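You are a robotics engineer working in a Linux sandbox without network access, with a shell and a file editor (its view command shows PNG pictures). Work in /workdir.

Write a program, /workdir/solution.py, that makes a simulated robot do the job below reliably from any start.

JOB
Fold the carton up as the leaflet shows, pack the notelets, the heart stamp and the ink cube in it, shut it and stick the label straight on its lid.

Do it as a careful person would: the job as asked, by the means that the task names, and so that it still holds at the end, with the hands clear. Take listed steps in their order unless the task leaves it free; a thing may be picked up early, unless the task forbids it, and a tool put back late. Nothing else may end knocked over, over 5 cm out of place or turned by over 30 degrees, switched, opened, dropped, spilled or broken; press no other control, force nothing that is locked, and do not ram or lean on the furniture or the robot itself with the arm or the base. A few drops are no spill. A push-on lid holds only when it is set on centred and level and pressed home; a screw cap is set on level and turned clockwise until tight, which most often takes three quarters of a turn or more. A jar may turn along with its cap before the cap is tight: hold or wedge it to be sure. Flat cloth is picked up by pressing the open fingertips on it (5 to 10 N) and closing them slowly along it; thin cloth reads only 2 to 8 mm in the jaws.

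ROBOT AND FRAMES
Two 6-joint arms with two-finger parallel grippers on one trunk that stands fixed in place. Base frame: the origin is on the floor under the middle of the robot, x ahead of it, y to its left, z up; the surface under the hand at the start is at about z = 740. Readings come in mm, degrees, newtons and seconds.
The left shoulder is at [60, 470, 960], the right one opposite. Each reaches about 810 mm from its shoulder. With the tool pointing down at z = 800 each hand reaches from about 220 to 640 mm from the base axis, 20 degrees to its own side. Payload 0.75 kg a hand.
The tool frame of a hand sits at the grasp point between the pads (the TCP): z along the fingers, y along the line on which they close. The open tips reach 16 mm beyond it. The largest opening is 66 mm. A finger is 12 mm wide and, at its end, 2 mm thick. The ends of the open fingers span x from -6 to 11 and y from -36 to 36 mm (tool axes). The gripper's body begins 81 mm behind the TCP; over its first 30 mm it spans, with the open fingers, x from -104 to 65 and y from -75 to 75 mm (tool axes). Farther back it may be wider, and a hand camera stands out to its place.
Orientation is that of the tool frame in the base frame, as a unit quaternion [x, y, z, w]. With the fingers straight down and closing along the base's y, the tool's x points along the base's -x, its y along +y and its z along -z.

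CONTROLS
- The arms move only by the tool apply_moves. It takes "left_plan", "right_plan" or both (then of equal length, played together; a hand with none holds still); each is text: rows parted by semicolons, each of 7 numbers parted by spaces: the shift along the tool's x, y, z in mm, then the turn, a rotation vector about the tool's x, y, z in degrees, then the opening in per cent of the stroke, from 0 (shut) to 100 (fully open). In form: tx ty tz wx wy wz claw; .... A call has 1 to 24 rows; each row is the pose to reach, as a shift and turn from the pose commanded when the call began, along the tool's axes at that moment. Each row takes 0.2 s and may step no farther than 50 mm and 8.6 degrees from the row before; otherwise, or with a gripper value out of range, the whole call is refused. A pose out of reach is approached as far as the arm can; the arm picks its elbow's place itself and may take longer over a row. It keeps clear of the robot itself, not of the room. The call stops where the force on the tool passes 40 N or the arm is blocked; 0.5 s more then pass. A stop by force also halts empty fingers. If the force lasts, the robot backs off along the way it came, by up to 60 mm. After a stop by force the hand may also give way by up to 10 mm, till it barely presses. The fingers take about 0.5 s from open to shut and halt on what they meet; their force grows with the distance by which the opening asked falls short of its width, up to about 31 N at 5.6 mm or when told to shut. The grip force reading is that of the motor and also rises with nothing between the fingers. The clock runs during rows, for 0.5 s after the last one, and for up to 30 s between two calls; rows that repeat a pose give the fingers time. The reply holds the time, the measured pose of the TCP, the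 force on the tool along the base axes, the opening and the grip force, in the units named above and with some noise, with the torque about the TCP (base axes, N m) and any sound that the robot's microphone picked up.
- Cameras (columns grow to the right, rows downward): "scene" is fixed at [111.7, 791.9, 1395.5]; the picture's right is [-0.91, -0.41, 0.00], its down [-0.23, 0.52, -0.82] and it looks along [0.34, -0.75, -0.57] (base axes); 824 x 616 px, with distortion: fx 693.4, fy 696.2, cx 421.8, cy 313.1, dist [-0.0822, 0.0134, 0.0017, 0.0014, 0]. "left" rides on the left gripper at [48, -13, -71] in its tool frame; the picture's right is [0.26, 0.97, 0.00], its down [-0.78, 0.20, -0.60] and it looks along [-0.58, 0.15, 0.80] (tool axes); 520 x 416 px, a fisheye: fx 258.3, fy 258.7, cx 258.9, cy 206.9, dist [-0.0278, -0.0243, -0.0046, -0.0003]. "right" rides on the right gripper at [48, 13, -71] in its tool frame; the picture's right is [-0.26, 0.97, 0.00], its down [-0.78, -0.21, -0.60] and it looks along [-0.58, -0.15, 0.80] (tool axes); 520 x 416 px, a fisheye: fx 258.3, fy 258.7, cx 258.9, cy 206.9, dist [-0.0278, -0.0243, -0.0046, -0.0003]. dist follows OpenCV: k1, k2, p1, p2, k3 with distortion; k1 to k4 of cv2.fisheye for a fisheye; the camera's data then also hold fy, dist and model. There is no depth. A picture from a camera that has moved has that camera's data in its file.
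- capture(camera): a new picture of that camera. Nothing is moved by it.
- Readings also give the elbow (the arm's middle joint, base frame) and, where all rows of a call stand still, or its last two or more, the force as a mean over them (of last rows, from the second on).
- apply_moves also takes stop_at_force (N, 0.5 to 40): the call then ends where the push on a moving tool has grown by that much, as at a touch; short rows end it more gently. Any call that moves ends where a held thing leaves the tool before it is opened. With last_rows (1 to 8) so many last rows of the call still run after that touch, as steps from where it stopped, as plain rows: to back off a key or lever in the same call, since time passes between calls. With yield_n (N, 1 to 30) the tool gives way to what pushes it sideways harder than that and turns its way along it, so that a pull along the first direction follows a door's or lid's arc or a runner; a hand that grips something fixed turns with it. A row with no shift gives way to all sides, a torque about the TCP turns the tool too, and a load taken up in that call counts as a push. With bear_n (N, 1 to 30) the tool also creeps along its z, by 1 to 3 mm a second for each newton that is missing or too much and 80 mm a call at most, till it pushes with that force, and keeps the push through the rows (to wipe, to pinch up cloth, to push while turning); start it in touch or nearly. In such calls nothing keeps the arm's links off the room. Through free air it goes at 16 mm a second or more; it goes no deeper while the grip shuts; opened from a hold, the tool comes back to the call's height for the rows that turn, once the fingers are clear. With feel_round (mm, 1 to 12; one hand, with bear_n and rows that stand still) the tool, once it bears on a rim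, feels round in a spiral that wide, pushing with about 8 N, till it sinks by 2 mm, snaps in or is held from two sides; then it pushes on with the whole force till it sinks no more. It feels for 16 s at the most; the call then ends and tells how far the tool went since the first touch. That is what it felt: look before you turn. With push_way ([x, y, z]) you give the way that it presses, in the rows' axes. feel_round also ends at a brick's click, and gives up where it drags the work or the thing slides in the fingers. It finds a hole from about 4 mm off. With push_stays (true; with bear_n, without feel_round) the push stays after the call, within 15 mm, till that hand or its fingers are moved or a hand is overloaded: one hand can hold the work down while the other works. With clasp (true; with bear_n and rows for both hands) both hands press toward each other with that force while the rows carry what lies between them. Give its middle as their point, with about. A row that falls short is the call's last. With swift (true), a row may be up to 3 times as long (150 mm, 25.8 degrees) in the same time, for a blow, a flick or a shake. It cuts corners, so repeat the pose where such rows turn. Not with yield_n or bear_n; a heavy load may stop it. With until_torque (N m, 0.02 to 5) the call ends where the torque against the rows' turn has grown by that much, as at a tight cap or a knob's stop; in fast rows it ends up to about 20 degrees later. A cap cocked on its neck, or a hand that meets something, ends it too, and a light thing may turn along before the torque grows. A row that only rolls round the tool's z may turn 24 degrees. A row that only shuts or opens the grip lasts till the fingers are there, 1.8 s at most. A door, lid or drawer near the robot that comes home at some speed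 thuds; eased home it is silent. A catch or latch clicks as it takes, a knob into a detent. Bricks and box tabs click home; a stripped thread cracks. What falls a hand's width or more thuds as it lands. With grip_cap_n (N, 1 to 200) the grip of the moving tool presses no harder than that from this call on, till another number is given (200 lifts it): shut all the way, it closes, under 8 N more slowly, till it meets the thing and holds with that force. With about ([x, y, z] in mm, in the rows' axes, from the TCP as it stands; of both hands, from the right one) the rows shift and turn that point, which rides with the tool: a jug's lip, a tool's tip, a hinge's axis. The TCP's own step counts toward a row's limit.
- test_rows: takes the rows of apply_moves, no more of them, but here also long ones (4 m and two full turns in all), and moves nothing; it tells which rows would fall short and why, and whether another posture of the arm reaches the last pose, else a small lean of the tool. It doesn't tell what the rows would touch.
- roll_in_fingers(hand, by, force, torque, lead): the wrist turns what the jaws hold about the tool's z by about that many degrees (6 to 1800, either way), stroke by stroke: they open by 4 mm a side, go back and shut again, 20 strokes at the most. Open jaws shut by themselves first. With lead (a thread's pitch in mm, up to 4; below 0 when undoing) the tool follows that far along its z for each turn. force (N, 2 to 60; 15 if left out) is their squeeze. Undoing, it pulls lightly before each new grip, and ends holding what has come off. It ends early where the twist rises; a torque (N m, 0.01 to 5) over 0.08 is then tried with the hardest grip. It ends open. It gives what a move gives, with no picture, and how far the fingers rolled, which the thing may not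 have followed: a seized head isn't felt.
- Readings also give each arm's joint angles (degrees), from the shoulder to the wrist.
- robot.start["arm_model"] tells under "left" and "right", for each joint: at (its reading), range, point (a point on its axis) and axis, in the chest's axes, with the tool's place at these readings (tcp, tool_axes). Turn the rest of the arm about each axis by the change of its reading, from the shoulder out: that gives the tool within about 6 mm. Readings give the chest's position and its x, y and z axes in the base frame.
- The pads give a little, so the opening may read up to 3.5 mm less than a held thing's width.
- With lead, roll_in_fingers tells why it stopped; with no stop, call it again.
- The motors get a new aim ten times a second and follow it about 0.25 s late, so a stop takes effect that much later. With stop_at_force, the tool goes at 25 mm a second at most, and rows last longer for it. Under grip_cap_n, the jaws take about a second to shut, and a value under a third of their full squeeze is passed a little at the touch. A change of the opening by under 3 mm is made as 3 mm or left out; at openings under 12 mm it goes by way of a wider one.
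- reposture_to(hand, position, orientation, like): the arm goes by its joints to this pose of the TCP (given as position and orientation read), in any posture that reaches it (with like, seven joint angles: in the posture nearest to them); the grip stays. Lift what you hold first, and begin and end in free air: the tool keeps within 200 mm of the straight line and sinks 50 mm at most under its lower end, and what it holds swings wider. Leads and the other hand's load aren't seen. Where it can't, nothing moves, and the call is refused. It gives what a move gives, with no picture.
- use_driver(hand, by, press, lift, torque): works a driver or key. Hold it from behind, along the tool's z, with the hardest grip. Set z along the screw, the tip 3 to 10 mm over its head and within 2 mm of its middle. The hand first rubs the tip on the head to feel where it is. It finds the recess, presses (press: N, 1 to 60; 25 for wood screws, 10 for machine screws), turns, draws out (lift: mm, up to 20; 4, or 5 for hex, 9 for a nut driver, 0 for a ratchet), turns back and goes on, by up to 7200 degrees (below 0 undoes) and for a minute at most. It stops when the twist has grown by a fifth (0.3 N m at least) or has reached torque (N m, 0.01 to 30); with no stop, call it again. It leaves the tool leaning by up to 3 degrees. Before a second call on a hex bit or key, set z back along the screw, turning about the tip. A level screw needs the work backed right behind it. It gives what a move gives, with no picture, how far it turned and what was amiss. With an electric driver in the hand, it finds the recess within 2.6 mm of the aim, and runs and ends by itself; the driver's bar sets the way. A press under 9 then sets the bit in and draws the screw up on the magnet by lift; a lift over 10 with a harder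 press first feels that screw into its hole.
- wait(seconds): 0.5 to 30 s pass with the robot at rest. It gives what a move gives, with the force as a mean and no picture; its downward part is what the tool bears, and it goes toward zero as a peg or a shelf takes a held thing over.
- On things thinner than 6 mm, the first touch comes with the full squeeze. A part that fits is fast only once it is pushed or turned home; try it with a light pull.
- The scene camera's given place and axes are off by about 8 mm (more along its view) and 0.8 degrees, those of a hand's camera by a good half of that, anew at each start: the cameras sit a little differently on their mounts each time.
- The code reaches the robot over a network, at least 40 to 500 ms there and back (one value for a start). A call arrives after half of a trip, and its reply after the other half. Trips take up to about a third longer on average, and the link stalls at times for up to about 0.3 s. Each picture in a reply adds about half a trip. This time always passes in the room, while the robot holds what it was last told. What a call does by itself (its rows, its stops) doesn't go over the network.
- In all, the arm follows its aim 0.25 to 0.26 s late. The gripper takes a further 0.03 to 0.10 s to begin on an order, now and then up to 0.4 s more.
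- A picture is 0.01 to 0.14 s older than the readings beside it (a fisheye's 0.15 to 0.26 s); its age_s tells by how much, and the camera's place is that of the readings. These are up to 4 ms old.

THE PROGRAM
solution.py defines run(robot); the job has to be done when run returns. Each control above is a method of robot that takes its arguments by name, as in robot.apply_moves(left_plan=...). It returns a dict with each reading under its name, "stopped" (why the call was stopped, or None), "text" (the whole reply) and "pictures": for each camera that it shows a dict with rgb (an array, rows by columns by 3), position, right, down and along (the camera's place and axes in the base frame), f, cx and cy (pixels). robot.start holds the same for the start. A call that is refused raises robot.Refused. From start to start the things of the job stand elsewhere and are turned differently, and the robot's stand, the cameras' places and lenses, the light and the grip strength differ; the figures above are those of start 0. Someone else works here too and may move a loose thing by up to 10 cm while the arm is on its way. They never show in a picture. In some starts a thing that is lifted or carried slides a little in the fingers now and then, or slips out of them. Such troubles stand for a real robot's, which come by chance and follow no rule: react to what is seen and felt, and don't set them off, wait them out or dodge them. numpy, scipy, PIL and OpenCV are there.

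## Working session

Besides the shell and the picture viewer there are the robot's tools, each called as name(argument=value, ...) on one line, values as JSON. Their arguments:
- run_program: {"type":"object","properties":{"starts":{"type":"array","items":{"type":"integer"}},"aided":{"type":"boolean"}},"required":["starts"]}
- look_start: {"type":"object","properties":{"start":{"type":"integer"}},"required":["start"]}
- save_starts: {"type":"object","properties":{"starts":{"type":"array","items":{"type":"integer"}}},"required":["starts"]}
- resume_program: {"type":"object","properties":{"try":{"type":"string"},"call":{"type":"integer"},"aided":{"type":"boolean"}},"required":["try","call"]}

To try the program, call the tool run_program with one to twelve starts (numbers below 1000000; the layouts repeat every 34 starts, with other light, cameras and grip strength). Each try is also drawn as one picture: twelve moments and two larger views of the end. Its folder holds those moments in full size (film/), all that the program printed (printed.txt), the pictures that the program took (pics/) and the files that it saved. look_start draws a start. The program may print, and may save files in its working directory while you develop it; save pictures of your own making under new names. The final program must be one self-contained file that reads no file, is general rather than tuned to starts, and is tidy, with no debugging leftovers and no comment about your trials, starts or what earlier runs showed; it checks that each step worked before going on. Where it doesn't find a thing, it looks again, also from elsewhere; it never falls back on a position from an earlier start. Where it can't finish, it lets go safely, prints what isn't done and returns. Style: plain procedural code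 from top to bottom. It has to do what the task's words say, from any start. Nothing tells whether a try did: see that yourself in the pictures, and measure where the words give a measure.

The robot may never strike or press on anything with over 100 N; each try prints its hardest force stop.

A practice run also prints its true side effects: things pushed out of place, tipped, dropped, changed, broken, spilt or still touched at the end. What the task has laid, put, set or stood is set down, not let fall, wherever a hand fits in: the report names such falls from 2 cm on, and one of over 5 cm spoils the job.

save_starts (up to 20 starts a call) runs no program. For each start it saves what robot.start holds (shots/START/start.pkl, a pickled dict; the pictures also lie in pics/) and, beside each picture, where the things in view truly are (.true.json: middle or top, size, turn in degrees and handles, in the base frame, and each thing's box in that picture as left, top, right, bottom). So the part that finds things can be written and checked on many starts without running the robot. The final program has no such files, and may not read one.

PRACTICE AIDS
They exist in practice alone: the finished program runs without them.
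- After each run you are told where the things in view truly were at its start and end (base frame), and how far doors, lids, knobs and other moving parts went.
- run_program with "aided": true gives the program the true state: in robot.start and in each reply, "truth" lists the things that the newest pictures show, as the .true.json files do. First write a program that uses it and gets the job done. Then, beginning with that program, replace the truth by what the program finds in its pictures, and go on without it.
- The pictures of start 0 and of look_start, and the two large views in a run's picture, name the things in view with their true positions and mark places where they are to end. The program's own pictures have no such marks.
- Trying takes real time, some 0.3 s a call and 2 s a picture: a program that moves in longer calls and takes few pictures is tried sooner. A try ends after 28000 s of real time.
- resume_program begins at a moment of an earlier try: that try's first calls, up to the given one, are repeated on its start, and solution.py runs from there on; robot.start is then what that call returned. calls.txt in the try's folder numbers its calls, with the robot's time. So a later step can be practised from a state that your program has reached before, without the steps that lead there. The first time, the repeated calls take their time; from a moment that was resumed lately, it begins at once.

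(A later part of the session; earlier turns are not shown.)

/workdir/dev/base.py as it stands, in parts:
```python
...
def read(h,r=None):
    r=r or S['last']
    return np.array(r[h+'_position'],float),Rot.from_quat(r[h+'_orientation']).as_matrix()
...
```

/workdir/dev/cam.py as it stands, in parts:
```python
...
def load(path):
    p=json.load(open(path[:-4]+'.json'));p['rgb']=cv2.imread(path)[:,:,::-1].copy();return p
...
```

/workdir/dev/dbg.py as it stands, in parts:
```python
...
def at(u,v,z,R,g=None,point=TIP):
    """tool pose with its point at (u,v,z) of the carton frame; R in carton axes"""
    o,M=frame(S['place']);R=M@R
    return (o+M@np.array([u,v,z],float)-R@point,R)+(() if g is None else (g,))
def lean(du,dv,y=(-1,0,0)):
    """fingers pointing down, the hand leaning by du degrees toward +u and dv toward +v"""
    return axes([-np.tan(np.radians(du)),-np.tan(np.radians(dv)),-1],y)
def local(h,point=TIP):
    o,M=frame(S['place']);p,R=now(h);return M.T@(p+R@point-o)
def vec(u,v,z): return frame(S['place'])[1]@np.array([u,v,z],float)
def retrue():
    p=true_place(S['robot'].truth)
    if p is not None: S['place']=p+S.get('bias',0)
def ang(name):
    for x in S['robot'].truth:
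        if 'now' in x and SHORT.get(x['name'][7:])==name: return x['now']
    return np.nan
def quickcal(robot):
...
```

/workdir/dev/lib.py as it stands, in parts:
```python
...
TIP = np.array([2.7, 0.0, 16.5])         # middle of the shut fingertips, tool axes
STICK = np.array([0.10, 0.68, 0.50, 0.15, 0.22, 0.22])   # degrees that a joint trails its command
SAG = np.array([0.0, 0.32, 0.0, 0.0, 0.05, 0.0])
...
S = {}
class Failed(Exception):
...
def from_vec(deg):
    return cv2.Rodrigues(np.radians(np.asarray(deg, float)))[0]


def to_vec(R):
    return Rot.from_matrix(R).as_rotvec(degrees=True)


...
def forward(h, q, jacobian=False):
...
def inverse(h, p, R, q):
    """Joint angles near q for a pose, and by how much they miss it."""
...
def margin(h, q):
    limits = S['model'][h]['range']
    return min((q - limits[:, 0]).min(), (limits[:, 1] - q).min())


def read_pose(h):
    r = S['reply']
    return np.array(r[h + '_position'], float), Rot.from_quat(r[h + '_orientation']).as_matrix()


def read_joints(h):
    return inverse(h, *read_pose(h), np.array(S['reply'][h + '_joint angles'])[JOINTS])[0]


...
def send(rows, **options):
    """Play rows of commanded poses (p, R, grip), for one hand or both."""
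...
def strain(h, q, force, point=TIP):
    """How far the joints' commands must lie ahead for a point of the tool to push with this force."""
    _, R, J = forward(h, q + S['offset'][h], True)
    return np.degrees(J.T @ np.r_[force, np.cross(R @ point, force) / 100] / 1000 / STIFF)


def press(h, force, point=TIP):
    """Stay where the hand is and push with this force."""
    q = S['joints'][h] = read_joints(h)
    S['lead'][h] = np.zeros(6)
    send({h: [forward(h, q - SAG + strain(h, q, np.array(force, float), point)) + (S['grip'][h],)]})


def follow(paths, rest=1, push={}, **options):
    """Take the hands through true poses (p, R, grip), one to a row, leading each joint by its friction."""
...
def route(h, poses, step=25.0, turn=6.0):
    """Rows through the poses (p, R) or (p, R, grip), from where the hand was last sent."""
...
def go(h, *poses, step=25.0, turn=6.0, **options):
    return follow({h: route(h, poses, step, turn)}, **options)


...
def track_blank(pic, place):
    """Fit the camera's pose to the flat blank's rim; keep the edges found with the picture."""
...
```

```bash
cd /workdir; ls; ls dev runs; cat dev/lib.py
```

```text
dev
pics
runs
shots
solution.py
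start0
dev:
base.py
cal1.py
cal2.py
cal3.py
cam.py
dbg.py
e1.py
e2.py
e3.py
e4.py
e5.py
e6.py
fing.py
geo1.py
geo2.py
kin.py
lib.py
mont.py
trk.py

runs:
003_start0
004_start11
004_start14
005_start11
006_start11
007_start11
008_start11
009_start11
010_start1
010_start11
010_start14
010_start2
010_start23
010_start27
import numpy as np
import cv2
from scipy.optimize import least_squares
from scipy.spatial.transform import Rotation as Rot

HANDS = ('left', 'right')
SIDE = {'left': -1, 'right': 1}          # the sign of u on each hand's side of the carton
OTHER = {'left': 'right', 'right': 'left'}
JOINTS = [0, 1, 3, 4, 5, 6]
TABLE = 740.0
CARD = 1.5
DOWN = np.diag([-1.0, 1.0, -1.0])
TIP = np.array([2.7, 0.0, 16.5])         # middle of the shut fingertips, tool axes
STICK = np.array([0.10, 0.68, 0.50, 0.15, 0.22, 0.22])   # degrees that a joint trails its command
SAG = np.array([0.0, 0.32, 0.0, 0.0, 0.05, 0.0])
STIFF = np.array([43.0, 265.0, 227.0, 78.0, 37.0, 10.4])  # N m per radian
S = {}


class Failed(Exception):
    pass


# ---------------------------------------------------------------- geometry

def unit(v):
    v = np.asarray(v, float)
    return v / np.linalg.norm(v)


def rot(axis, deg):
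    if isinstance(axis, str):
        axis = np.eye(3)['xyz'.index(axis)]
    return cv2.Rodrigues(unit(axis) * np.radians(deg))[0]


def from_vec(deg):
    return cv2.Rodrigues(np.radians(np.asarray(deg, float)))[0]


def to_vec(R):
    return Rot.from_matrix(R).as_rotvec(degrees=True)


def axes(z, y):
    """Tool axes with the fingers along z that close as nearly along y as they can."""
    z = unit(z)
    x = unit(np.cross(y, z))
    return np.column_stack([x, np.cross(z, x), z])


# ---------------------------------------------------------------- the arms

def forward(h, q, jacobian=False):
    m = S['model'][h]
    R, t, points, ways = np.eye(3), np.zeros(3), [], []
    for point, axis, turn in zip(m['point'], m['axis'], np.radians(q - m['at'])):
        points.append(R @ point + t)
        ways.append(R @ axis)
        r = cv2.Rodrigues(axis * turn)[0]
        t = t + R @ (point - r @ point)
        R = R @ r
    p = R @ m['tcp'] + t
    if jacobian:
        return p, R @ m['axes'], np.vstack([np.cross(ways, p - np.array(points)).T, 100 * np.array(ways).T])
    return p, R @ m['axes']


def inverse(h, p, R, q):
    """Joint angles near q for a pose, and by how much they miss it."""
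    q = np.array(q, float)
    for _ in range(40):
        p0, R0, J = forward(h, q, True)
        miss = np.r_[p - p0, 100 * np.radians(to_vec(R @ R0.T))]
        if np.linalg.norm(miss) < 0.01:
            break
        step = np.linalg.solve(J.T @ J + np.eye(6), J.T @ miss)
        q += np.degrees(step) * min(1, 0.4 / abs(step).max())
    return q, np.linalg.norm(miss)


def margin(h, q):
    limits = S['model'][h]['range']
    return min((q - limits[:, 0]).min(), (limits[:, 1] - q).min())


def read_pose(h):
    r = S['reply']
    return np.array(r[h + '_position'], float), Rot.from_quat(r[h + '_orientation']).as_matrix()


def read_joints(h):
    return inverse(h, *read_pose(h), np.array(S['reply'][h + '_joint angles'])[JOINTS])[0]


def now(h):
    """Where the tool truly is."""
    return forward(h, read_joints(h) + S['offset'][h])


def begin(robot):
    S.update(robot=robot, reply=robot.start, model={}, offset={}, mount={}, command={}, joints={}, lead={}, trim={}, grip={})
    S['given mount'] = {}
    chest = np.array(robot.start['chest position'])
    for h in HANDS:
        m = robot.start['arm_model'][h]
        S['model'][h] = dict(at=np.array(m['at'])[JOINTS], range=np.array(m['range'])[JOINTS],
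                             point=np.array(m['point'])[JOINTS] + chest, axis=[unit(m['axis'][j]) for j in JOINTS],
                             tcp=m['tcp'] + chest, axes=Rot.from_matrix(np.transpose(m['tool_axes'])).as_matrix())
        p, R = read_pose(h)
        c, Rc = given_pose(robot.start['pictures'][h])
        S['mount'][h] = S['given mount'][h] = (R.T @ (c - p), R.T @ Rc)
        S['offset'][h] = np.zeros(6)
        S['command'][h] = (p, R)
        S['joints'][h] = read_joints(h)
        S['lead'][h] = np.zeros(6)
        S['trim'][h] = np.zeros(6)
        S['grip'][h] = 100.0


def aim(h):
    """The true pose that the hand was last sent to."""
    return forward(h, S['joints'][h] + S['offset'][h])


def send(rows, **options):
    """Play rows of commanded poses (p, R, grip), for one hand or both."""
    plans = {}
    for h, poses in rows.items():
        p0, R0 = S['command'][h]
        plans[h + '_plan'] = '; '.join(' '.join('%.3f' % v for v in np.r_[R0.T @ (p - p0), to_vec(R0.T @ R), g]) for p, R, g in poses)
    S['reply'] = reply = S['robot'].apply_moves(**plans, **options)
    for h, poses in rows.items():
        S['command'][h] = poses[-1][:2]
        S['grip'][h] = poses[-1][2]
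        if reply['stopped'] or any(key.startswith(h + ' hand out of reach') for key in reply):
            print('HALT', h, reply['stopped'], [(k, v) for k, v in reply.items() if 'reach' in k])
            S['command'][h] = read_pose(h)
            S['joints'][h] = read_joints(h)
            S['lead'][h] = np.zeros(6)
    return reply


def strain(h, q, force, point=TIP):
    """How far the joints' commands must lie ahead for a point of the tool to push with this force."""
    _, R, J = forward(h, q + S['offset'][h], True)
    return np.degrees(J.T @ np.r_[force, np.cross(R @ point, force) / 100] / 1000 / STIFF)


def press(h, force, point=TIP):
    """Stay where the hand is and push with this force."""
    q = S['joints'][h] = read_joints(h)
    S['lead'][h] = np.zeros(6)
    send({h: [forward(h, q - SAG + strain(h, q, np.array(force, float), point)) + (S['grip'][h],)]})


def follow(paths, rest=1, push={}, **options):
    """Take the hands through true poses (p, R, grip), one to a row, leading each joint by its friction."""
    rows = {}
    count = max(map(len, paths.values())) + rest
    for h, path in paths.items():
        q, lead, rows[h] = S['joints'][h], S['lead'][h], []
        for p, R, g in path:
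            new, miss = inverse(h, p, R, q + S['offset'][h])
            new -= S['offset'][h]
            if miss > 1 or margin(h, new) < 1.2:
                raise Failed('the %s hand does not reach %s %s' % (h, np.round(p), np.round(new)))
            lead = np.clip(lead + 4 * (new - q), -STICK, STICK)
            q = new
            rows[h].append(forward(h, q + lead - SAG + S['trim'][h] + (strain(h, q, *push[h]) if h in push else 0)) + (g, q, lead))
        rows[h] += rows[h][-1:] * (count - len(path))
    for i in range(0, count, 24):
        part = {h: rows[h][i:i + 24] for h in rows}
        for h in part:
            S['joints'][h], S['lead'][h] = part[h][-1][3:]
        if send({h: [row[:3] for row in part[h]] for h in part}, **options)['stopped']:
            return False
    return True


def between(a, b, step=25.0, turn=6.0, point=TIP):
    """Poses from a (left out) to b, with the given point of the tool on a straight line."""
    start, end = a[0] + a[1] @ point, b[0] + b[1] @ point
    w = to_vec(a[1].T @ b[1])
    n = int(max(1, np.ceil(np.linalg.norm(end - start) / step), np.ceil(np.linalg.norm(w) / turn)))
    path = []
    for t in np.arange(1, n + 1) / n:
        R = a[1] @ from_vec(w * t)
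        path.append((start + t * (end - start) - R @ point, R, b[2]))
    return path


def route(h, poses, step=25.0, turn=6.0):
    """Rows through the poses (p, R) or (p, R, grip), from where the hand was last sent."""
    path, last = [], aim(h) + (S['grip'][h],)
    for pose in poses:
        pose = (np.asarray(pose[0], float), pose[1], pose[2] if len(pose) > 2 else last[2])
        path += between(last, pose, step, turn)
        last = pose
    return path


def go(h, *poses, step=25.0, turn=6.0, **options):
    return follow({h: route(h, poses, step, turn)}, **options)


def settle(h, within=0.8, tries=4):
    """In free air, nudge the joints until the fingertips are where they were sent."""
    for _ in range(tries):
        (p, R), (p0, R0) = aim(h), now(h)
        if np.linalg.norm(p + R @ TIP - p0 - R0 @ TIP) < within:
            break
        miss = S['joints'][h] - read_joints(h)
        lead = S['lead'][h].copy()
        for j in np.flatnonzero(abs(miss) > 0.04):
            if lead[j] * np.sign(miss[j]) < 0.9 * STICK[j]:
                lead[j] = np.sign(miss[j]) * STICK[j]
                S['trim'][h][j] *= 0.5
            else:
                S['trim'][h][j] += 0.8 * miss[j]
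        S['lead'][h] = lead
        send({h: [forward(h, S['joints'][h] + lead - SAG + S['trim'][h]) + (S['grip'][h],)] * 2})


# ---------------------------------------------------------------- cameras

def given_pose(pic):
    return np.array(pic['position'], float), Rot.from_matrix(np.transpose([pic['right'], pic['down'], pic['along']])).as_matrix()


def project(pic, pose, points):
    X = (points - pose[0]) @ pose[1]
    k = pic['dist']
    if pic['model'] == 'fisheye':
        r = np.hypot(X[..., 0], X[..., 1]) + 1e-9
        t = np.minimum(np.arctan2(r, X[..., 2]), 1.35)
        s = t * (1 + t ** 2 * (k[0] + t ** 2 * (k[1] + t ** 2 * (k[2] + t ** 2 * k[3])))) / r
        x, y = X[..., 0] * s, X[..., 1] * s
    else:
        a, b = X[..., 0] / X[..., 2], X[..., 1] / X[..., 2]
        r2 = np.minimum(a * a + b * b, 2)
        s = 1 + r2 * (k[0] + r2 * (k[1] + r2 * k[4]))
        x = a * s + 2 * k[2] * a * b + k[3] * (r2 + 2 * a * a)
        y = b * s + k[2] * (r2 + 2 * b * b) + 2 * k[3] * a * b
    return np.stack([pic['f'] * x + pic['cx'], pic['fy'] * y + pic['cy']], -1)


def sample(image, pixels):
    pixels = pixels.astype('float32')
    return cv2.remap(image, pixels[..., 0], pixels[..., 1], cv2.INTER_LINEAR, borderValue=0)


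def camera_pose(h, q, offset=None, mount=None):
    p, R = forward(h, q + (S['offset'][h] if offset is None else offset))
    c, Rc = mount or S['mount'][h]
    return p + R @ c, R @ Rc


def look(h):
    """A picture from a hand at rest, with how pink and how light each pixel is."""
    pic = dict(S['robot'].capture(camera=h)['pictures'][h], hand=h)
    c, Rc = given_pose(pic)
    c0, R0 = S['given mount'][h]
    R = Rc @ R0.T
    pic['q'] = inverse(h, c - R @ c0, R, S['joints'][h])[0]
    pic['pose'] = camera_pose(h, pic['q'])
    return shade(pic)


def shade(pic):
    f = pic['rgb'].astype('float32')
    pic['pink'] = cv2.GaussianBlur((f[..., 2] + 0.35 * f[..., 0] - 1.35 * f[..., 1]) / (f.sum(2) + 30), (0, 0), 0.7)
    pic['light'] = cv2.GaussianBlur(f.mean(2), (0, 0), 0.7)
    return pic


# ---------------------------------------------------------------- the flat blank

HALF_OUTLINE = [(0, -86), (6, -88), (10.5, -92), (12, -95.5), (73.4, -95.5), (74, -93.5), (92, -93.5), (114.5, -79), (114.5, -53),
                (111, -49), (110, -46.5), (125.7, -46.5), (126, -44), (131, -43.3), (179, -41), (179, 41), (131, 43.3), (126, 44),
                (125.7, 46.5), (110, 46.5), (111, 49), (114.5, 53), (114.5, 79), (92, 93.5), (74, 93.5), (70, 96), (69, 98), (76, 99),
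                (90, 107), (100, 118), (107, 130), (109.5, 140), (109.5, 164), (67.5, 180), (67.5, 185), (63, 185.5), (63, 208),
                (60, 219), (53, 226), (43, 229), (0, 229)]
OUTLINE = np.array(HALF_OUTLINE + [(-u, v) for u, v in HALF_OUTLINE[-2:0:-1]], float)


def rim_points(corners, step=4.0):
    points, ways = [], []
    for a, b in zip(corners, np.roll(corners, -1, 0)):
        length = np.linalg.norm(b - a)
        if length >= 7:
            n = int(length // step)
            points += [a + t * (b - a) for t in (np.arange(n) + 0.5) / n]
            ways += [(b - a) / length] * n
    return np.array(points), np.array(ways)


def frame(place):
    """Origin and axes of the carton (u to the right, v to the lid, z up) from x, y and yaw."""
    return np.array([place[0], place[1], TABLE]), rot('z', place[2])


def find_edges(pic, pose, points, outward, reach):
    """Where the pink ends near each point: found or not, the pixel, and the edge's normal in the picture."""
    a = project(pic, pose, points)
    along = project(pic, pose, points + np.cross([0, 0, 1], outward)) - a
    n = np.stack([along[:, 1], -along[:, 0]], 1) / (np.linalg.norm(along, axis=1)[:, None] + 1e-9)
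    n *= np.sign(((project(pic, pose, points + outward) - a) * n).sum(1))[:, None]
    s = np.arange(-reach - 3, reach + 3.1, 0.5)
    pixels = a[:, None] + s[None, :, None] * n[:, None]
    fall = cv2.filter2D(sample(pic['pink'], pixels), -1, np.r_[np.ones(5), 0, -np.ones(5)][None] / 5)
    fall[cv2.erode(sample(pic['light'], pixels), np.ones((1, 17))) < 75] = 0
    i, j = np.arange(len(a)), fall[:, 6:-6].argmax(1) + 6
    found = (fall[i, j] > 0.035) & (j > 6) & (j < len(s) - 7)
    fine = np.clip((fall[i, j - 1] - fall[i, j + 1]) / (2 * (fall[i, j - 1] - 2 * fall[i, j] + fall[i, j + 1]) - 1e-9), -1, 1)
    return found, a + (s[j] + 0.5 * fine)[:, None] * n, n


def track_blank(pic, place):
    """Fit the camera's pose to the flat blank's rim; keep the edges found with the picture."""
    origin, M = frame(place)
    flat, ways = rim_points(OUTLINE)
    local = np.c_[flat, np.full(len(flat), 1.2)]
    points, outward = local @ M.T + origin, np.c_[ways[:, 1], -ways[:, 0], 0 * ways[:, 0]] @ M.T
    c, R = pic['pose']
    for reach in (30, 25, 14, 8, 4, 3):
        found, pixels, normals = find_edges(pic, (c, R), points, outward, reach)
        if found.sum() < 60:
            return False

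        def misses(x):
            seen = project(pic, (c + x[:3], from_vec(x[3:] / 2) @ R), points[found])
            return np.r_[((seen - pixels[found]) * normals[found]).sum(1), x * reach * 0.01]
        fit = least_squares(misses, np.zeros(6), loss='cauchy', f_scale=max(0.5, reach / 5))
        c, R = c + fit.x[:3], from_vec(fit.x[3:] / 2) @ R
    pic['rim'] = (local[found], pixels[found], normals[found])
    pic['tracked'] = (c, R)
    return np.median(abs(fit.fun[:-6])) < 0.6


def calibrate(pics, place, sure=0.0):
    """Fit the joints' offsets, the cameras' mounts and the blank's place to all pictures of its rim."""
    def unpack(x, k):
        c, R = S['given mount'][HANDS[k]]
        x = x[3 + 12 * k:15 + 12 * k]
        return x[:6], (c + x[6:9], from_vec(x[9:]) @ R)

    def misses(x):
        origin, M = frame(place + x[:3])
        out = [x[:3] * sure, x[3:] * np.tile([0.5] * 6 + [0.25] * 3 + [2.0] * 3, 2)]
        for pic in pics:
            local, pixels, normals = pic['rim']
            pose = camera_pose(pic['hand'], pic['q'], *unpack(x, HANDS.index(pic['hand'])))
            out.append(0.5 * ((project(pic, pose, local @ M.T + origin) - pixels) * normals).sum(1))
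        return np.concatenate(out)
    fit = least_squares(misses, np.zeros(27), loss='soft_l1')
    for k, h in enumerate(HANDS):
        S['offset'][h], S['mount'][h] = unpack(fit.x, k)
    print('calibration', fit.x.round(2), np.median(abs(fit.fun[27:])) * 2)
    return place + fit.x[:3]
```

```bash
cd /workdir; cat dev/dbg.py; echo -----; cat dev/e6.py; echo ----; cat dev/mont.py; cat dev/cam.py
```

```text
# ---------------------------------------------------------------- development aids
import pickle, os, copy
np.set_printoptions(precision=1, suppress=True, linewidth=220)
KNOWN = {}
SHORT = {'front wall':'F','back wall':'B','lid':'lid','tuck flap':'tuck'}
for _n,_s in (('left','L'),('right','R')):
    for _k,_v in {'front ear':'fe','back ear':'be','outer wall':'out','wall top':'top','inner wall':'in','lid wing':'wing'}.items(): SHORT[f'{_n} {_k}']=_s+_v
def true_place(truth):
    T={t['name']:t for t in truth}
    K={'carton':(0,0),'carton front wall':(0,-46),'carton back wall':(0,46),'carton left outer wall':(-75.7,0),'carton right outer wall':(75.7,0)}
    if all(abs(t['now'])<1 for t in truth if 'now' in t):
        K.update({'carton lid':(0,96),'carton tuck flap':(0,185.5)})
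        for s,n in((1,'right'),(-1,'left')):
            for k,(u,v) in {'back ear':(73.4,71.4),'front ear':(73.4,-71.4),'inner wall':(130.6,0),'wall top':(125.7,0),'lid wing':(67.5,140)}.items(): K[f'carton {n} {k}']=(s*u,v)
    N=[n for n in T if n in K]
    if 'carton' not in T: return None
    if len(N)<3: return np.r_[T['carton']['centre'][:2],T['carton']['yaw']]
    A=np.array([K[n] for n in N],float);B=np.array([T[n].get('pivot',T[n]['centre'])[:2] for n in N])
    a=(A-A.mean(0))@[1,1j];b=(B-B.mean(0))@[1,1j];yaw=np.angle((b*a.conj()).sum())
    yaw=np.radians(T['carton']['yaw']+np.clip((np.degrees(yaw)-T['carton']['yaw']+180)%360-180,-.5,.5))
    c=B.mean(0)@[1,1j]-np.exp(1j*yaw)*(A.mean(0)@[1,1j])
    return np.array([c.real,c.imag,np.degrees(yaw)])
class Spy:
    def __init__(s,robot): s.r=robot;s.start=robot.start;s.Refused=robot.Refused;s.n=0;s.truth=robot.start.get('truth');s.log=[]
    def __getattr__(s,name):
        f=getattr(s.r,name)
        def g(**kw):
            r=f(**kw);s.n+=1;s.truth=r.get('truth')
            s.log.append((s.n,name,kw,{k:v for k,v in r.items() if k not in('pictures','text')}))
            for k in r:
                if 'sound' in k or 'heard' in k or 'micro' in k: print('   SOUND',s.n,k,r[k])
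            return r
        return g
def tell(tag=''):
    t=S['robot'].truth or []
    s=' '.join('%s=%.0f'%(SHORT[x['name'][7:]],x['now']) for x in sorted(t,key=lambda x:x['name']) if 'now' in x and x['name'][7:] in SHORT and abs(x['now'])>=.5)
    c=[x for x in t if x['name']=='carton']
    c='%s %.0f t%s'%(np.array(c[0]['centre']).astype(int),c[0]['yaw'],c[0]['tilt']) if c else ''
    o,M=frame(S['place']) if 'place' in S else (np.zeros(3),np.eye(3));hs=''
    for h in HANDS:
        p,R=now(h);pa,Ra=aim(h);tip=M.T@(p+R@TIP-o)
        if tip[2]<170: hs+=' %s%s e%s w%.0f'%(h[0].upper(),tip,M.T@(p+R@TIP-pa-Ra@TIP),S['reply'][h+'_width'])
    print('[%d] %s | %s | %s |%s'%(S['robot'].n,tag,s,c,hs))
def snap(cam='scene'):
    return S['robot'].capture(camera=cam)['pictures'][cam]
def mark(name):
    st={k:v for k,v in S.items() if k not in('robot','reply')};st['n']=S['robot'].n
    st['reply']={k:v for k,v in S['reply'].items() if k!='pictures'}
    pickle.dump(st,open(f'mark_{name}.pkl','wb'));print('MARK',name,'call',S['robot'].n)
def restore(robot,run,name):
    st=pickle.load(open(f'/workdir/runs/{run}/mark_{name}.pkl','rb'))
    S.update(st);S['robot']=Spy(robot);S['robot'].n=st['n']
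def at(u,v,z,R,g=None,point=TIP):
    """tool pose with its point at (u,v,z) of the carton frame; R in carton axes"""
    o,M=frame(S['place']);R=M@R
    return (o+M@np.array([u,v,z],float)-R@point,R)+(() if g is None else (g,))
def lean(du,dv,y=(-1,0,0)):
    """fingers pointing down, the hand leaning by du degrees toward +u and dv toward +v"""
    return axes([-np.tan(np.radians(du)),-np.tan(np.radians(dv)),-1],y)
def local(h,point=TIP):
    o,M=frame(S['place']);p,R=now(h);return M.T@(p+R@point-o)
def vec(u,v,z): return frame(S['place'])[1]@np.array([u,v,z],float)
def retrue():
    p=true_place(S['robot'].truth)
    if p is not None: S['place']=p+S.get('bias',0)
def ang(name):
    for x in S['robot'].truth:
        if 'now' in x and SHORT.get(x['name'][7:])==name: return x['now']
    return np.nan
def quickcal(robot):
    begin(Spy(robot))
    S['place']=place=true_place(robot.start['truth'])
    pics=[]
    for h in HANDS:
        s=SIDE[h]
        if h=='left': go(OTHER[h],([300,s*330,1000],DOWN),step=45)
        for u,v,z,az,tilt,yaw in [(10,-10,110,0,10,0),(40,0,60,30,25,55),(30,0,60,-20,30,-50),(20,-10,60,60,35,10)]:
            l=np.array([-s*np.cos(np.radians(az)),np.sin(np.radians(az)),0])
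            R=rot(np.cross([0,0,-1],l),tilt)@rot('z',90+s*yaw)@DOWN
            try: go(h,at(s*u,v,z,R),step=40,turn=8,rest=3)
            except Failed as e: print(e);continue
            pic=look(h)
            if track_blank(pic,place): pics.append(pic)
            else: print('lost')
        go(h,at(s*150,0,150,rot('z',90)@DOWN) if h=='right' else ([300,-s*300,1000],DOWN),step=40,turn=8)
    S['bias']=calibrate(pics,place,5)-place;retrue()
    mark('cal')
-----
def run(robot):
    quickcal(robot)
    rng=np.random.default_rng(int(abs(robot.start['left_position'][0])*10))
    R=lean(0,-2,(0,1,0));OUT=np.array([2.7,-33,16.5])
    RL=lean(-35,5,(0,1,0))
    go('left',at(-40,0,60,RL,0),at(-40,0,12,RL),step=40,turn=8);go('left',at(-40,0,2.5,RL),step=4)
    press('left',[0,0,-20])
    u=35;sg=1
    go('right',at(u,-103,40,R,100,OUT),step=40,turn=8)
    for k in range(12):
        th=rng.choice([-8,-3,0,3,8]);f=rng.choice([1.,2,3.5,6]);step=rng.choice([2.75,5.5,11])
        g=100 if th>=2 else 100
        retrue()
        if th>=2: R=lean(0,-th,(0,1,0));P=OUT;g=100
        else:
            R=lean(0,-(17+th),(0,1,0));P=np.array([2.7,35,16.5]);g=100
            R=lean(0,-1.7,(0,1,0)) if th==0 else R
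            if th==0: P=OUT
            else: R=lean(0,-(17+th),(0,1,0));P=np.array([2.7,2,16.5]);g=0
        go('right',at(u,-103,10,R,g,P),step=20,turn=8)
        go('right',at(u,-103,-1.5,R,g,P),step=4,rest=0)
        z0=local('right',P)[2]
        go('right',at(u,-95,z0,R,g,P),step=3,push={'right':(vec(0,f,-1),P)},rest=0)
        retrue();p=local('right',P)
        S['joints']['right']=read_joints('right');c0=S['place'].copy();a0=ang('F')
        go('right',at(p[0],p[1]+1.3,p[2]+11,R,g,P),step=step+.1,push={'right':(vec(0,f,0),P)},rest=0)
        a=ang('F');retrue();p2=local('right',P)
        print('RES th %d f %.1f step %.1f  a0 %.1f angle %.1f  contact %s end %s slid %s'%(th,f,step,a0,a,p,p2,S['place']-c0))
        go('right',at(u,-106,12,R,g,P),rest=0)
----
import sys,glob
from PIL import Image, ImageDraw
def mont(files,out,cols=3,scale=1.0):
    ims=[Image.open(f).convert('RGB') for f in files]
    w=int(520*scale);h=int(416*scale)
    rows=(len(ims)+cols-1)//cols
    W=Image.new('RGB',(w*cols,h*rows))
    for j,(f,im) in enumerate(zip(files,ims)):
        s=min(w/im.width,h/im.height)
        im=im.resize((int(im.width*s),int(im.height*s)),Image.LANCZOS)
        ImageDraw.Draw(im).text((3,3),f.split('/')[-1],fill=(255,255,0))
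        W.paste(im,((j%cols)*w,(j//cols)*h))
    W.save(out)
if __name__=='__main__':
    mont(sys.argv[3:],'/tmp/m.png',int(sys.argv[1]),float(sys.argv[2]))
import json,numpy as np,cv2
from scipy.spatial.transform import Rotation as Rot
from scipy.optimize import least_squares
np.set_printoptions(precision=2,suppress=True,linewidth=200)
def load(path):
    p=json.load(open(path[:-4]+'.json'));p['rgb']=cv2.imread(path)[:,:,::-1].copy();return p
def cam_pose(p): return np.array(p['position'],float),np.array([p['right'],p['down'],p['along']],float).T
def proj_cam(p,X):
    k=p['dist']
    if p['model']=='fisheye':
        r=np.hypot(X[...,0],X[...,1])+1e-9;t=np.arctan2(r,X[...,2]);t2=t*t
        s=t*(1+t2*(k[0]+t2*(k[1]+t2*(k[2]+t2*k[3]))))/r
        x,y=X[...,0]*s,X[...,1]*s
    else:
        a,b=X[...,0]/X[...,2],X[...,1]/X[...,2];r2=a*a+b*b;s=1+r2*(k[0]+r2*(k[1]+r2*k[4]))
        x=a*s+2*k[2]*a*b+k[3]*(r2+2*a*a);y=b*s+k[2]*(r2+2*b*b)+2*k[3]*a*b
    return np.stack([p['f']*x+p['cx'],p['fy']*y+p['cy']],-1)
def proj(p,X,pose=None):
    c,R=pose or cam_pose(p);return proj_cam(p,(X-c)@R)
def frame(c,yaw): return np.array([c[0],c[1],740.]),Rot.from_euler('z',yaw,degrees=True).as_matrix()
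def pnp(p,X,px,pose=None):
    c,R=pose or cam_pose(p)
    f=lambda q:(proj(p,X,(c+q[:3],Rot.from_rotvec(q[3:]/100).as_matrix()@R))-px).ravel()
    s=least_squares(f,np.zeros(6));q=s.x
    return (c+q[:3],Rot.from_rotvec(q[3:]/100).as_matrix()@R),s.fun,np.r_[q[:3],np.degrees(q[3:]/100)]
def rectify(p,pose,F,lim=(-200,200,-120,250),s=4,z=1.5):
    u,v=np.meshgrid(np.arange(lim[0],lim[1],1/s),np.arange(lim[3],lim[2],-1/s))
    X=np.stack([u,v,u*0+z],-1)@F[1].T+F[0]
    m=proj(p,X,pose).astype('float32')
    return cv2.remap(p['rgb'],m[...,0],m[...,1],cv2.INTER_CUBIC)
def rays(p,px):
    px=np.asarray(px,float);x=(px[...,0]-p['cx'])/p['f'];y=(px[...,1]-p['cy'])/p['fy'];k=p['dist']
    if p['model']=='fisheye':
        d=np.hypot(x,y)+1e-9;t=d.copy()
        for i in range(20):
            t2=t*t;t=d/(1+t2*(k[0]+t2*(k[1]+t2*(k[2]+t2*k[3]))))
        return np.stack([x/d*np.sin(t),y/d*np.sin(t),np.cos(t)],-1)
    a=cv2.undistortPoints(px.reshape(-1,1,2),np.array([[p['f'],0,p['cx']],[0,p['fy'],p['cy']],[0,0,1]]),np.array(k,float)).reshape(px.shape)
    a=np.concatenate([a,np.ones(a.shape[:-1]+(1,))],-1);return a/np.linalg.norm(a,axis=-1,keepdims=True)
```

View /workdir/start0/pics/000_scene.png

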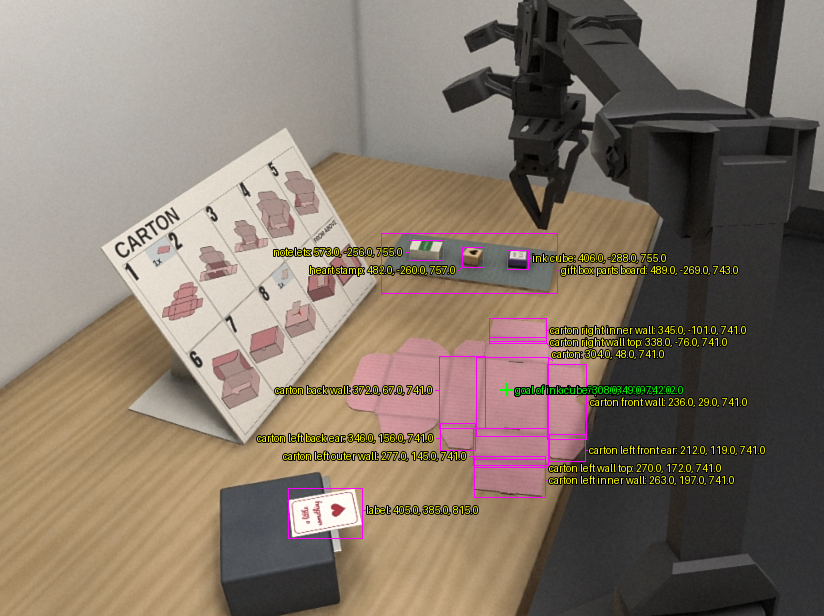

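```bash
cd /workdir/dev; python3 - <<'E'
import re
s=open('lib.py').read()
a=s.index('def send(');b=s.index('def strain(')
s=s[:a]+'''def send(rows, **options):
    """Play rows of commanded poses (p, R, grip), for one hand or both; False if the robot stopped on the way."""
    fine = {h: [S['command'][h] + (S['grip'][h],)] for h in rows}
    for row in zip(*rows.values()):
        count = max(len(between(fine[h][-1], pose, 49, 8.4, np.zeros(3))) for h, pose in zip(rows, row))
        for h, pose in zip(rows, row):
            fine[h] += between(fine[h][-1], pose, 49, 8.4, np.zeros(3), count)
    for i in range(1, max(map(len, fine.values())), 24):
        plans = {}
        for h in rows:
            p0, R0, _ = fine[h][i - 1]
            plans[h + '_plan'] = '; '.join(' '.join('%.3f' % v for v in np.r_[R0.T @ (p - p0), to_vec(R0.T @ R), g])
                                           for p, R, g in fine[h][i:i + 24])
        S['reply'] = reply = S['robot'].apply_moves(**plans, **options)
        halted = reply['stopped'] or any('out of reach' in key for key in reply)
        for h in rows:
            p, R, S['grip'][h] = fine[h][i:i + 24][-1]
            S['command'][h] = read_pose(h) if halted else (p, R)
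            if halted:
                print('HALT', h, reply['stopped'], [(k, v) for k, v in reply.items() if 'reach' in k])
                S['joints'][h], S['lead'][h] = read_joints(h), np.zeros(6)
        if halted:
            return False
    return True


'''+s[b:]
a=s.index('def follow(');b=s.index('def route(')
s=s[:a]+'''def follow(paths, rest=1, push={}, **options):
    """Take the hands through true poses (p, R, grip), one to a row, leading each joint by its friction."""
    rows, ends = {}, {}
    count = max(map(len, paths.values())) + rest
    for h, path in paths.items():
        q, lead, rows[h] = S['joints'][h], S['lead'][h], []
        for p, R, g in path:
            new, miss = inverse(h, p, R, q + S['offset'][h])
            new -= S['offset'][h]
            if miss > 1 or margin(h, new) < 1.2:
                raise Failed('the %s hand does not reach %s %s' % (h, np.round(p), np.round(new)))
            lead = np.clip(lead + 4 * (new - q), -STICK, STICK)
            q = new
            rows[h].append(forward(h, q + lead - SAG + S['trim'][h] + (strain(h, q, *push[h]) if h in push else 0)) + (g,))
        rows[h] += rows[h][-1:] * (count - len(path))
        ends[h] = q, lead
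    for h in ends:
        S['joints'][h], S['lead'][h] = ends[h]
    return send(rows, **options)


def between(a, b, step=25.0, turn=6.0, point=TIP, least=1):
    """Poses from a (left out) to b, with the given point of the tool on a straight line."""
    start, end = a[0] + a[1] @ point, b[0] + b[1] @ point
    w = to_vec(a[1].T @ b[1])
    n = int(max(least, np.ceil(np.linalg.norm(end - start) / step), np.ceil(np.linalg.norm(w) / turn)))
    path = []
    for t in np.arange(1, n + 1) / n:
        R = a[1] @ from_vec(w * t)
        path.append((start + t * (end - start) - R @ point, R, b[2]))
    return path


'''+s[b:]
open('lib.py','w').write(s)
E
cat > mock.py <<'E'
"""kinematic stand-in for the robot: catches code errors and reach problems"""
import sys,pickle,json,glob,os,importlib.util,numpy as np
from scipy.spatial.transform import Rotation as Rot
class Refused(Exception): pass
class Mock:
    Refused=Refused
    def __init__(s,n,mod):
        s.start=pickle.load(open(f'/workdir/shots/{n}/start.pkl','rb'));s.mod=mod
        T={}
        for f in glob.glob(f'/workdir/shots/{n}/pics/*.true.json'):
            j=json.load(open(f));j=j['things'] if isinstance(j,dict) and 'things' in j else j
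            for t in j: T[t['name']]=t
        s.truth=list(T.values());s.start['truth']=s.truth
        s.state={k:v for k,v in s.start.items() if k not in('pictures','arm_model')};s.t=0;s.calls=0;s.margin={}
    def reply(s):
        s.calls+=1
        return dict(s.state,stopped=None,text='',truth=s.truth,time=s.t)
    def apply_moves(s,**kw):
        n=0
        for h in('left','right'):
            if h+'_plan' not in kw: continue
            rows=np.array([[float(v) for v in r.split()] for r in kw[h+'_plan'].split(';')]);n=len(rows)
            assert 1<=n<=24
            p0=np.array(s.state[h+'_position']);R0=Rot.from_quat(s.state[h+'_orientation']);pp,RR=p0,R0
            q=np.array(s.state[h+'_joint angles'])[s.mod.JOINTS]
            for r in rows:
                p=p0+R0.apply(r[:3]);R=R0*Rot.from_rotvec(r[3:6],degrees=True)
                if np.linalg.norm(p-pp)>50.01 or np.degrees((RR.inv()*R).magnitude())>8.6: raise Refused('step')
                assert 0<=r[6]<=100
                pp,RR=p,R;q,miss=s.mod.inverse(h,p,R.as_matrix(),q)
            s.state[h+'_position']=list(p);s.state[h+'_orientation']=list(R.as_quat());s.state[h+'_width']=r[6]*.66
            s.state[h+'_joint angles']=list(np.insert(q,2,0))
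        s.t+=n*.2+.8
        return s.reply()
    def wait(s,seconds): s.t+=seconds;return s.reply()
    def capture(s,camera):
        pic=dict(s.start['pictures'][camera])
        if camera!='scene':
            c,Rc=s.mod.S['given mount'][camera];p=np.array(s.state[camera+'_position']);R=Rot.from_quat(s.state[camera+'_orientation']).as_matrix()
            pic['position']=list(p+R@c);pic['right'],pic['down'],pic['along']=[list(v) for v in (R@Rc).T]
        s.t+=.4;s.calls+=1
        return dict(pictures={camera:pic},truth=s.truth)
if __name__=='__main__':
    os.makedirs('/tmp/mock',exist_ok=True);os.chdir('/tmp/mock')
    for n in sys.argv[1:]:
        spec=importlib.util.spec_from_file_location('sol','/workdir/solution.py');mod=importlib.util.module_from_spec(spec);spec.loader.exec_module(mod)
        mod.MOCK=True
        m=Mock(n,mod);mod.run(m);print('start',n,'time %.0f calls %d'%(m.t,m.calls))
E
cat > e6.py <<'E'
def run(robot):
    quickcal(robot)
    rng=np.random.default_rng(int(abs(robot.start['left_position'][0])*10))
    OUT=np.array([2.7,-33,16.5])
    RL=lean(-35,5,(0,1,0))
    go('left',at(-40,0,60,RL,0),at(-40,0,12,RL),step=40,turn=8);go('left',at(-40,0,2.5,RL),step=4)
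    press('left',[0,0,-20])
    u=35
    go('right',at(u,-103,40,lean(0,-2,(0,1,0)),100,OUT),step=40,turn=8)
    out=open('res.txt','w')
    for k in range(16):
        th=rng.choice([-8,-3,0,3,8]);f=rng.choice([1.,2,3.5,6,9]);step=rng.choice([2.75,5.5,11])
        retrue()
        if th>=0: R=lean(0,-max(th,1.5),(0,1,0));P=OUT;g=100
        else: R=lean(0,-(17+th),(0,1,0));P=np.array([2.7,2,16.5]);g=0
        go('right',at(u,-103,10,R,g,P),step=20,turn=8)
        go('right',at(u,-103,-1.5,R,g,P),step=4,rest=0)
        z0=local('right',P)[2]
        go('right',at(u,-95,z0,R,g,P),step=3,push={'right':(vec(0,f,-1),P)},rest=0)
        retrue();p=local('right',P)
        S['joints']['right']=read_joints('right');c0=S['place'].copy();a0=ang('F')
        go('right',at(p[0],p[1]+1.3,p[2]+11,R,g,P),step=step+.1,push={'right':(vec(0,f,0),P)},rest=0)
        a=ang('F');retrue();p2=local('right',P)
        print('RES th %d f %.1f step %.1f  a0 %.1f angle %.1f  contact %s end %s slid %s'%(th,f,step,a0,a,p,p2,S['place']-c0),file=out,flush=True)
        go('right',at(u,-106,12,R,g,P),rest=0)
E
sed -i "s/    print('calibration', fit.x.round(2), np.median(abs(fit.fun\[27:\])) \* 2)/    print('calibration', fit.x.round(1), np.median(abs(fit.fun[27:])) * 2 if pics else 0)/" lib.py
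cat lib.py dbg.py e6.py > ../solution.py; python3 mock.py 11 14 2 27 2>&1 | grep -v lost | cut -c1-200; head -c 600 /workdir/shots/11/pics/*scene.true.json
```

```text
calibration [  0.   -0.   -0.    0.8 -16.9  16.8 -18.1  -8.5  18.9 101.9   5.5   0.4   0.1  -0.8  -0.3   0.    0.    0.    0.    0.    0.    0.    0.    0.    0.    0.    0. ] 0.7069570532032207
MARK cal call 19
Traceback (most recent call last):
  File "/workdir/dev/mock.py", line 48, in <module>
    m=Mock(n,mod);mod.run(m);print('start',n,'time %.0f calls %d'%(m.t,m.calls))
                  ~~~~~~~^^^
  File "/workdir/solution.py", line 470, in run
    go('right',at(u,-103,-1.5,R,g,P),step=4,rest=0)
    ~~^^^^^^^^^^^^^^^^^^^^^^^^^^^^^^^^^^^^^^^^^^^^^
  File "/workdir/solution.py", line 209, in go
    return follow({h: route(h, poses, step, turn)}, **options)
  File "/workdir/solution.py", line 175, in follow
    raise Failed('the %s hand does not reach %s %s' % (h, np.round(p), np.round(new)))
sol.Failed: the right hand does not reach [253.  -4. 762.] [ 73.  43.  84. -18.  50. 174.]
{"time_s": 0.0, "things": [{"name": "carton", "centre": [362.0, 33.0, 741.0], "size": [151.0, 92.0, 2.0], "yaw": -90.0, "tilt": 0, "foot_top_z": [740.0, 742.0], "box": [388, 332, 448, 396]}, {"name": "notelets", "centre": [407.0, -319.0, 755.0], "size": [36.0, 56.0, 18.0], "yaw": -87.0, "tilt": 0, "foot_top_z": [746.0, 764.0], "box": [386, 232, 413, 249]}, {"name": "carton inside", "top": [366.0, 33.0, 742.0], "size": [112.0, 66.0], "yaw": -90.0}, {"name": "heart stamp", "centre": [497.0, -330.0, 757.0], "size": [30.0, 30.0, 22.0], "yaw": -98.0, "tilt": 0, "foot_top_z": [746.0, 768.0], "box": 
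```

```bash
cd /workdir/dev; python3 - <<'E'
s=open('dbg.py').read()
s=s.replace("            if track_blank(pic,place): pics.append(pic)","            if MOCK: continue\n            if track_blank(pic,place): pics.append(pic)").replace("KNOWN = {}","MOCK = False")
open('dbg.py','w').write(s)
E
cat lib.py dbg.py e6.py > ../solution.py; for s in 11 14 2 27 1 23; do python3 mock.py $s 2>&1 | tail -1 | cut -c1-200; done
```

```text
sol.Failed: the right hand does not reach [253.  -4. 758.] [ 73.  44.  84. -18.  49. 174.]
sol.Failed: the right hand does not reach [243. -70. 766.] [ 71.  34. 102. -20.  42. 179.]
start 2 time 153 calls 103
sol.Failed: the right hand does not reach [208. -44. 766.] [ 75.  36.  97. -12.  46. 178.]
sol.Failed: the right hand does not reach [247. -31. 768.] [ 69.  40.  89.  -8.  51. 175.]
sol.Failed: the right hand does not reach [230.  -2. 787.] [ 72.  41.  82.  -7.  57. 177.]
```

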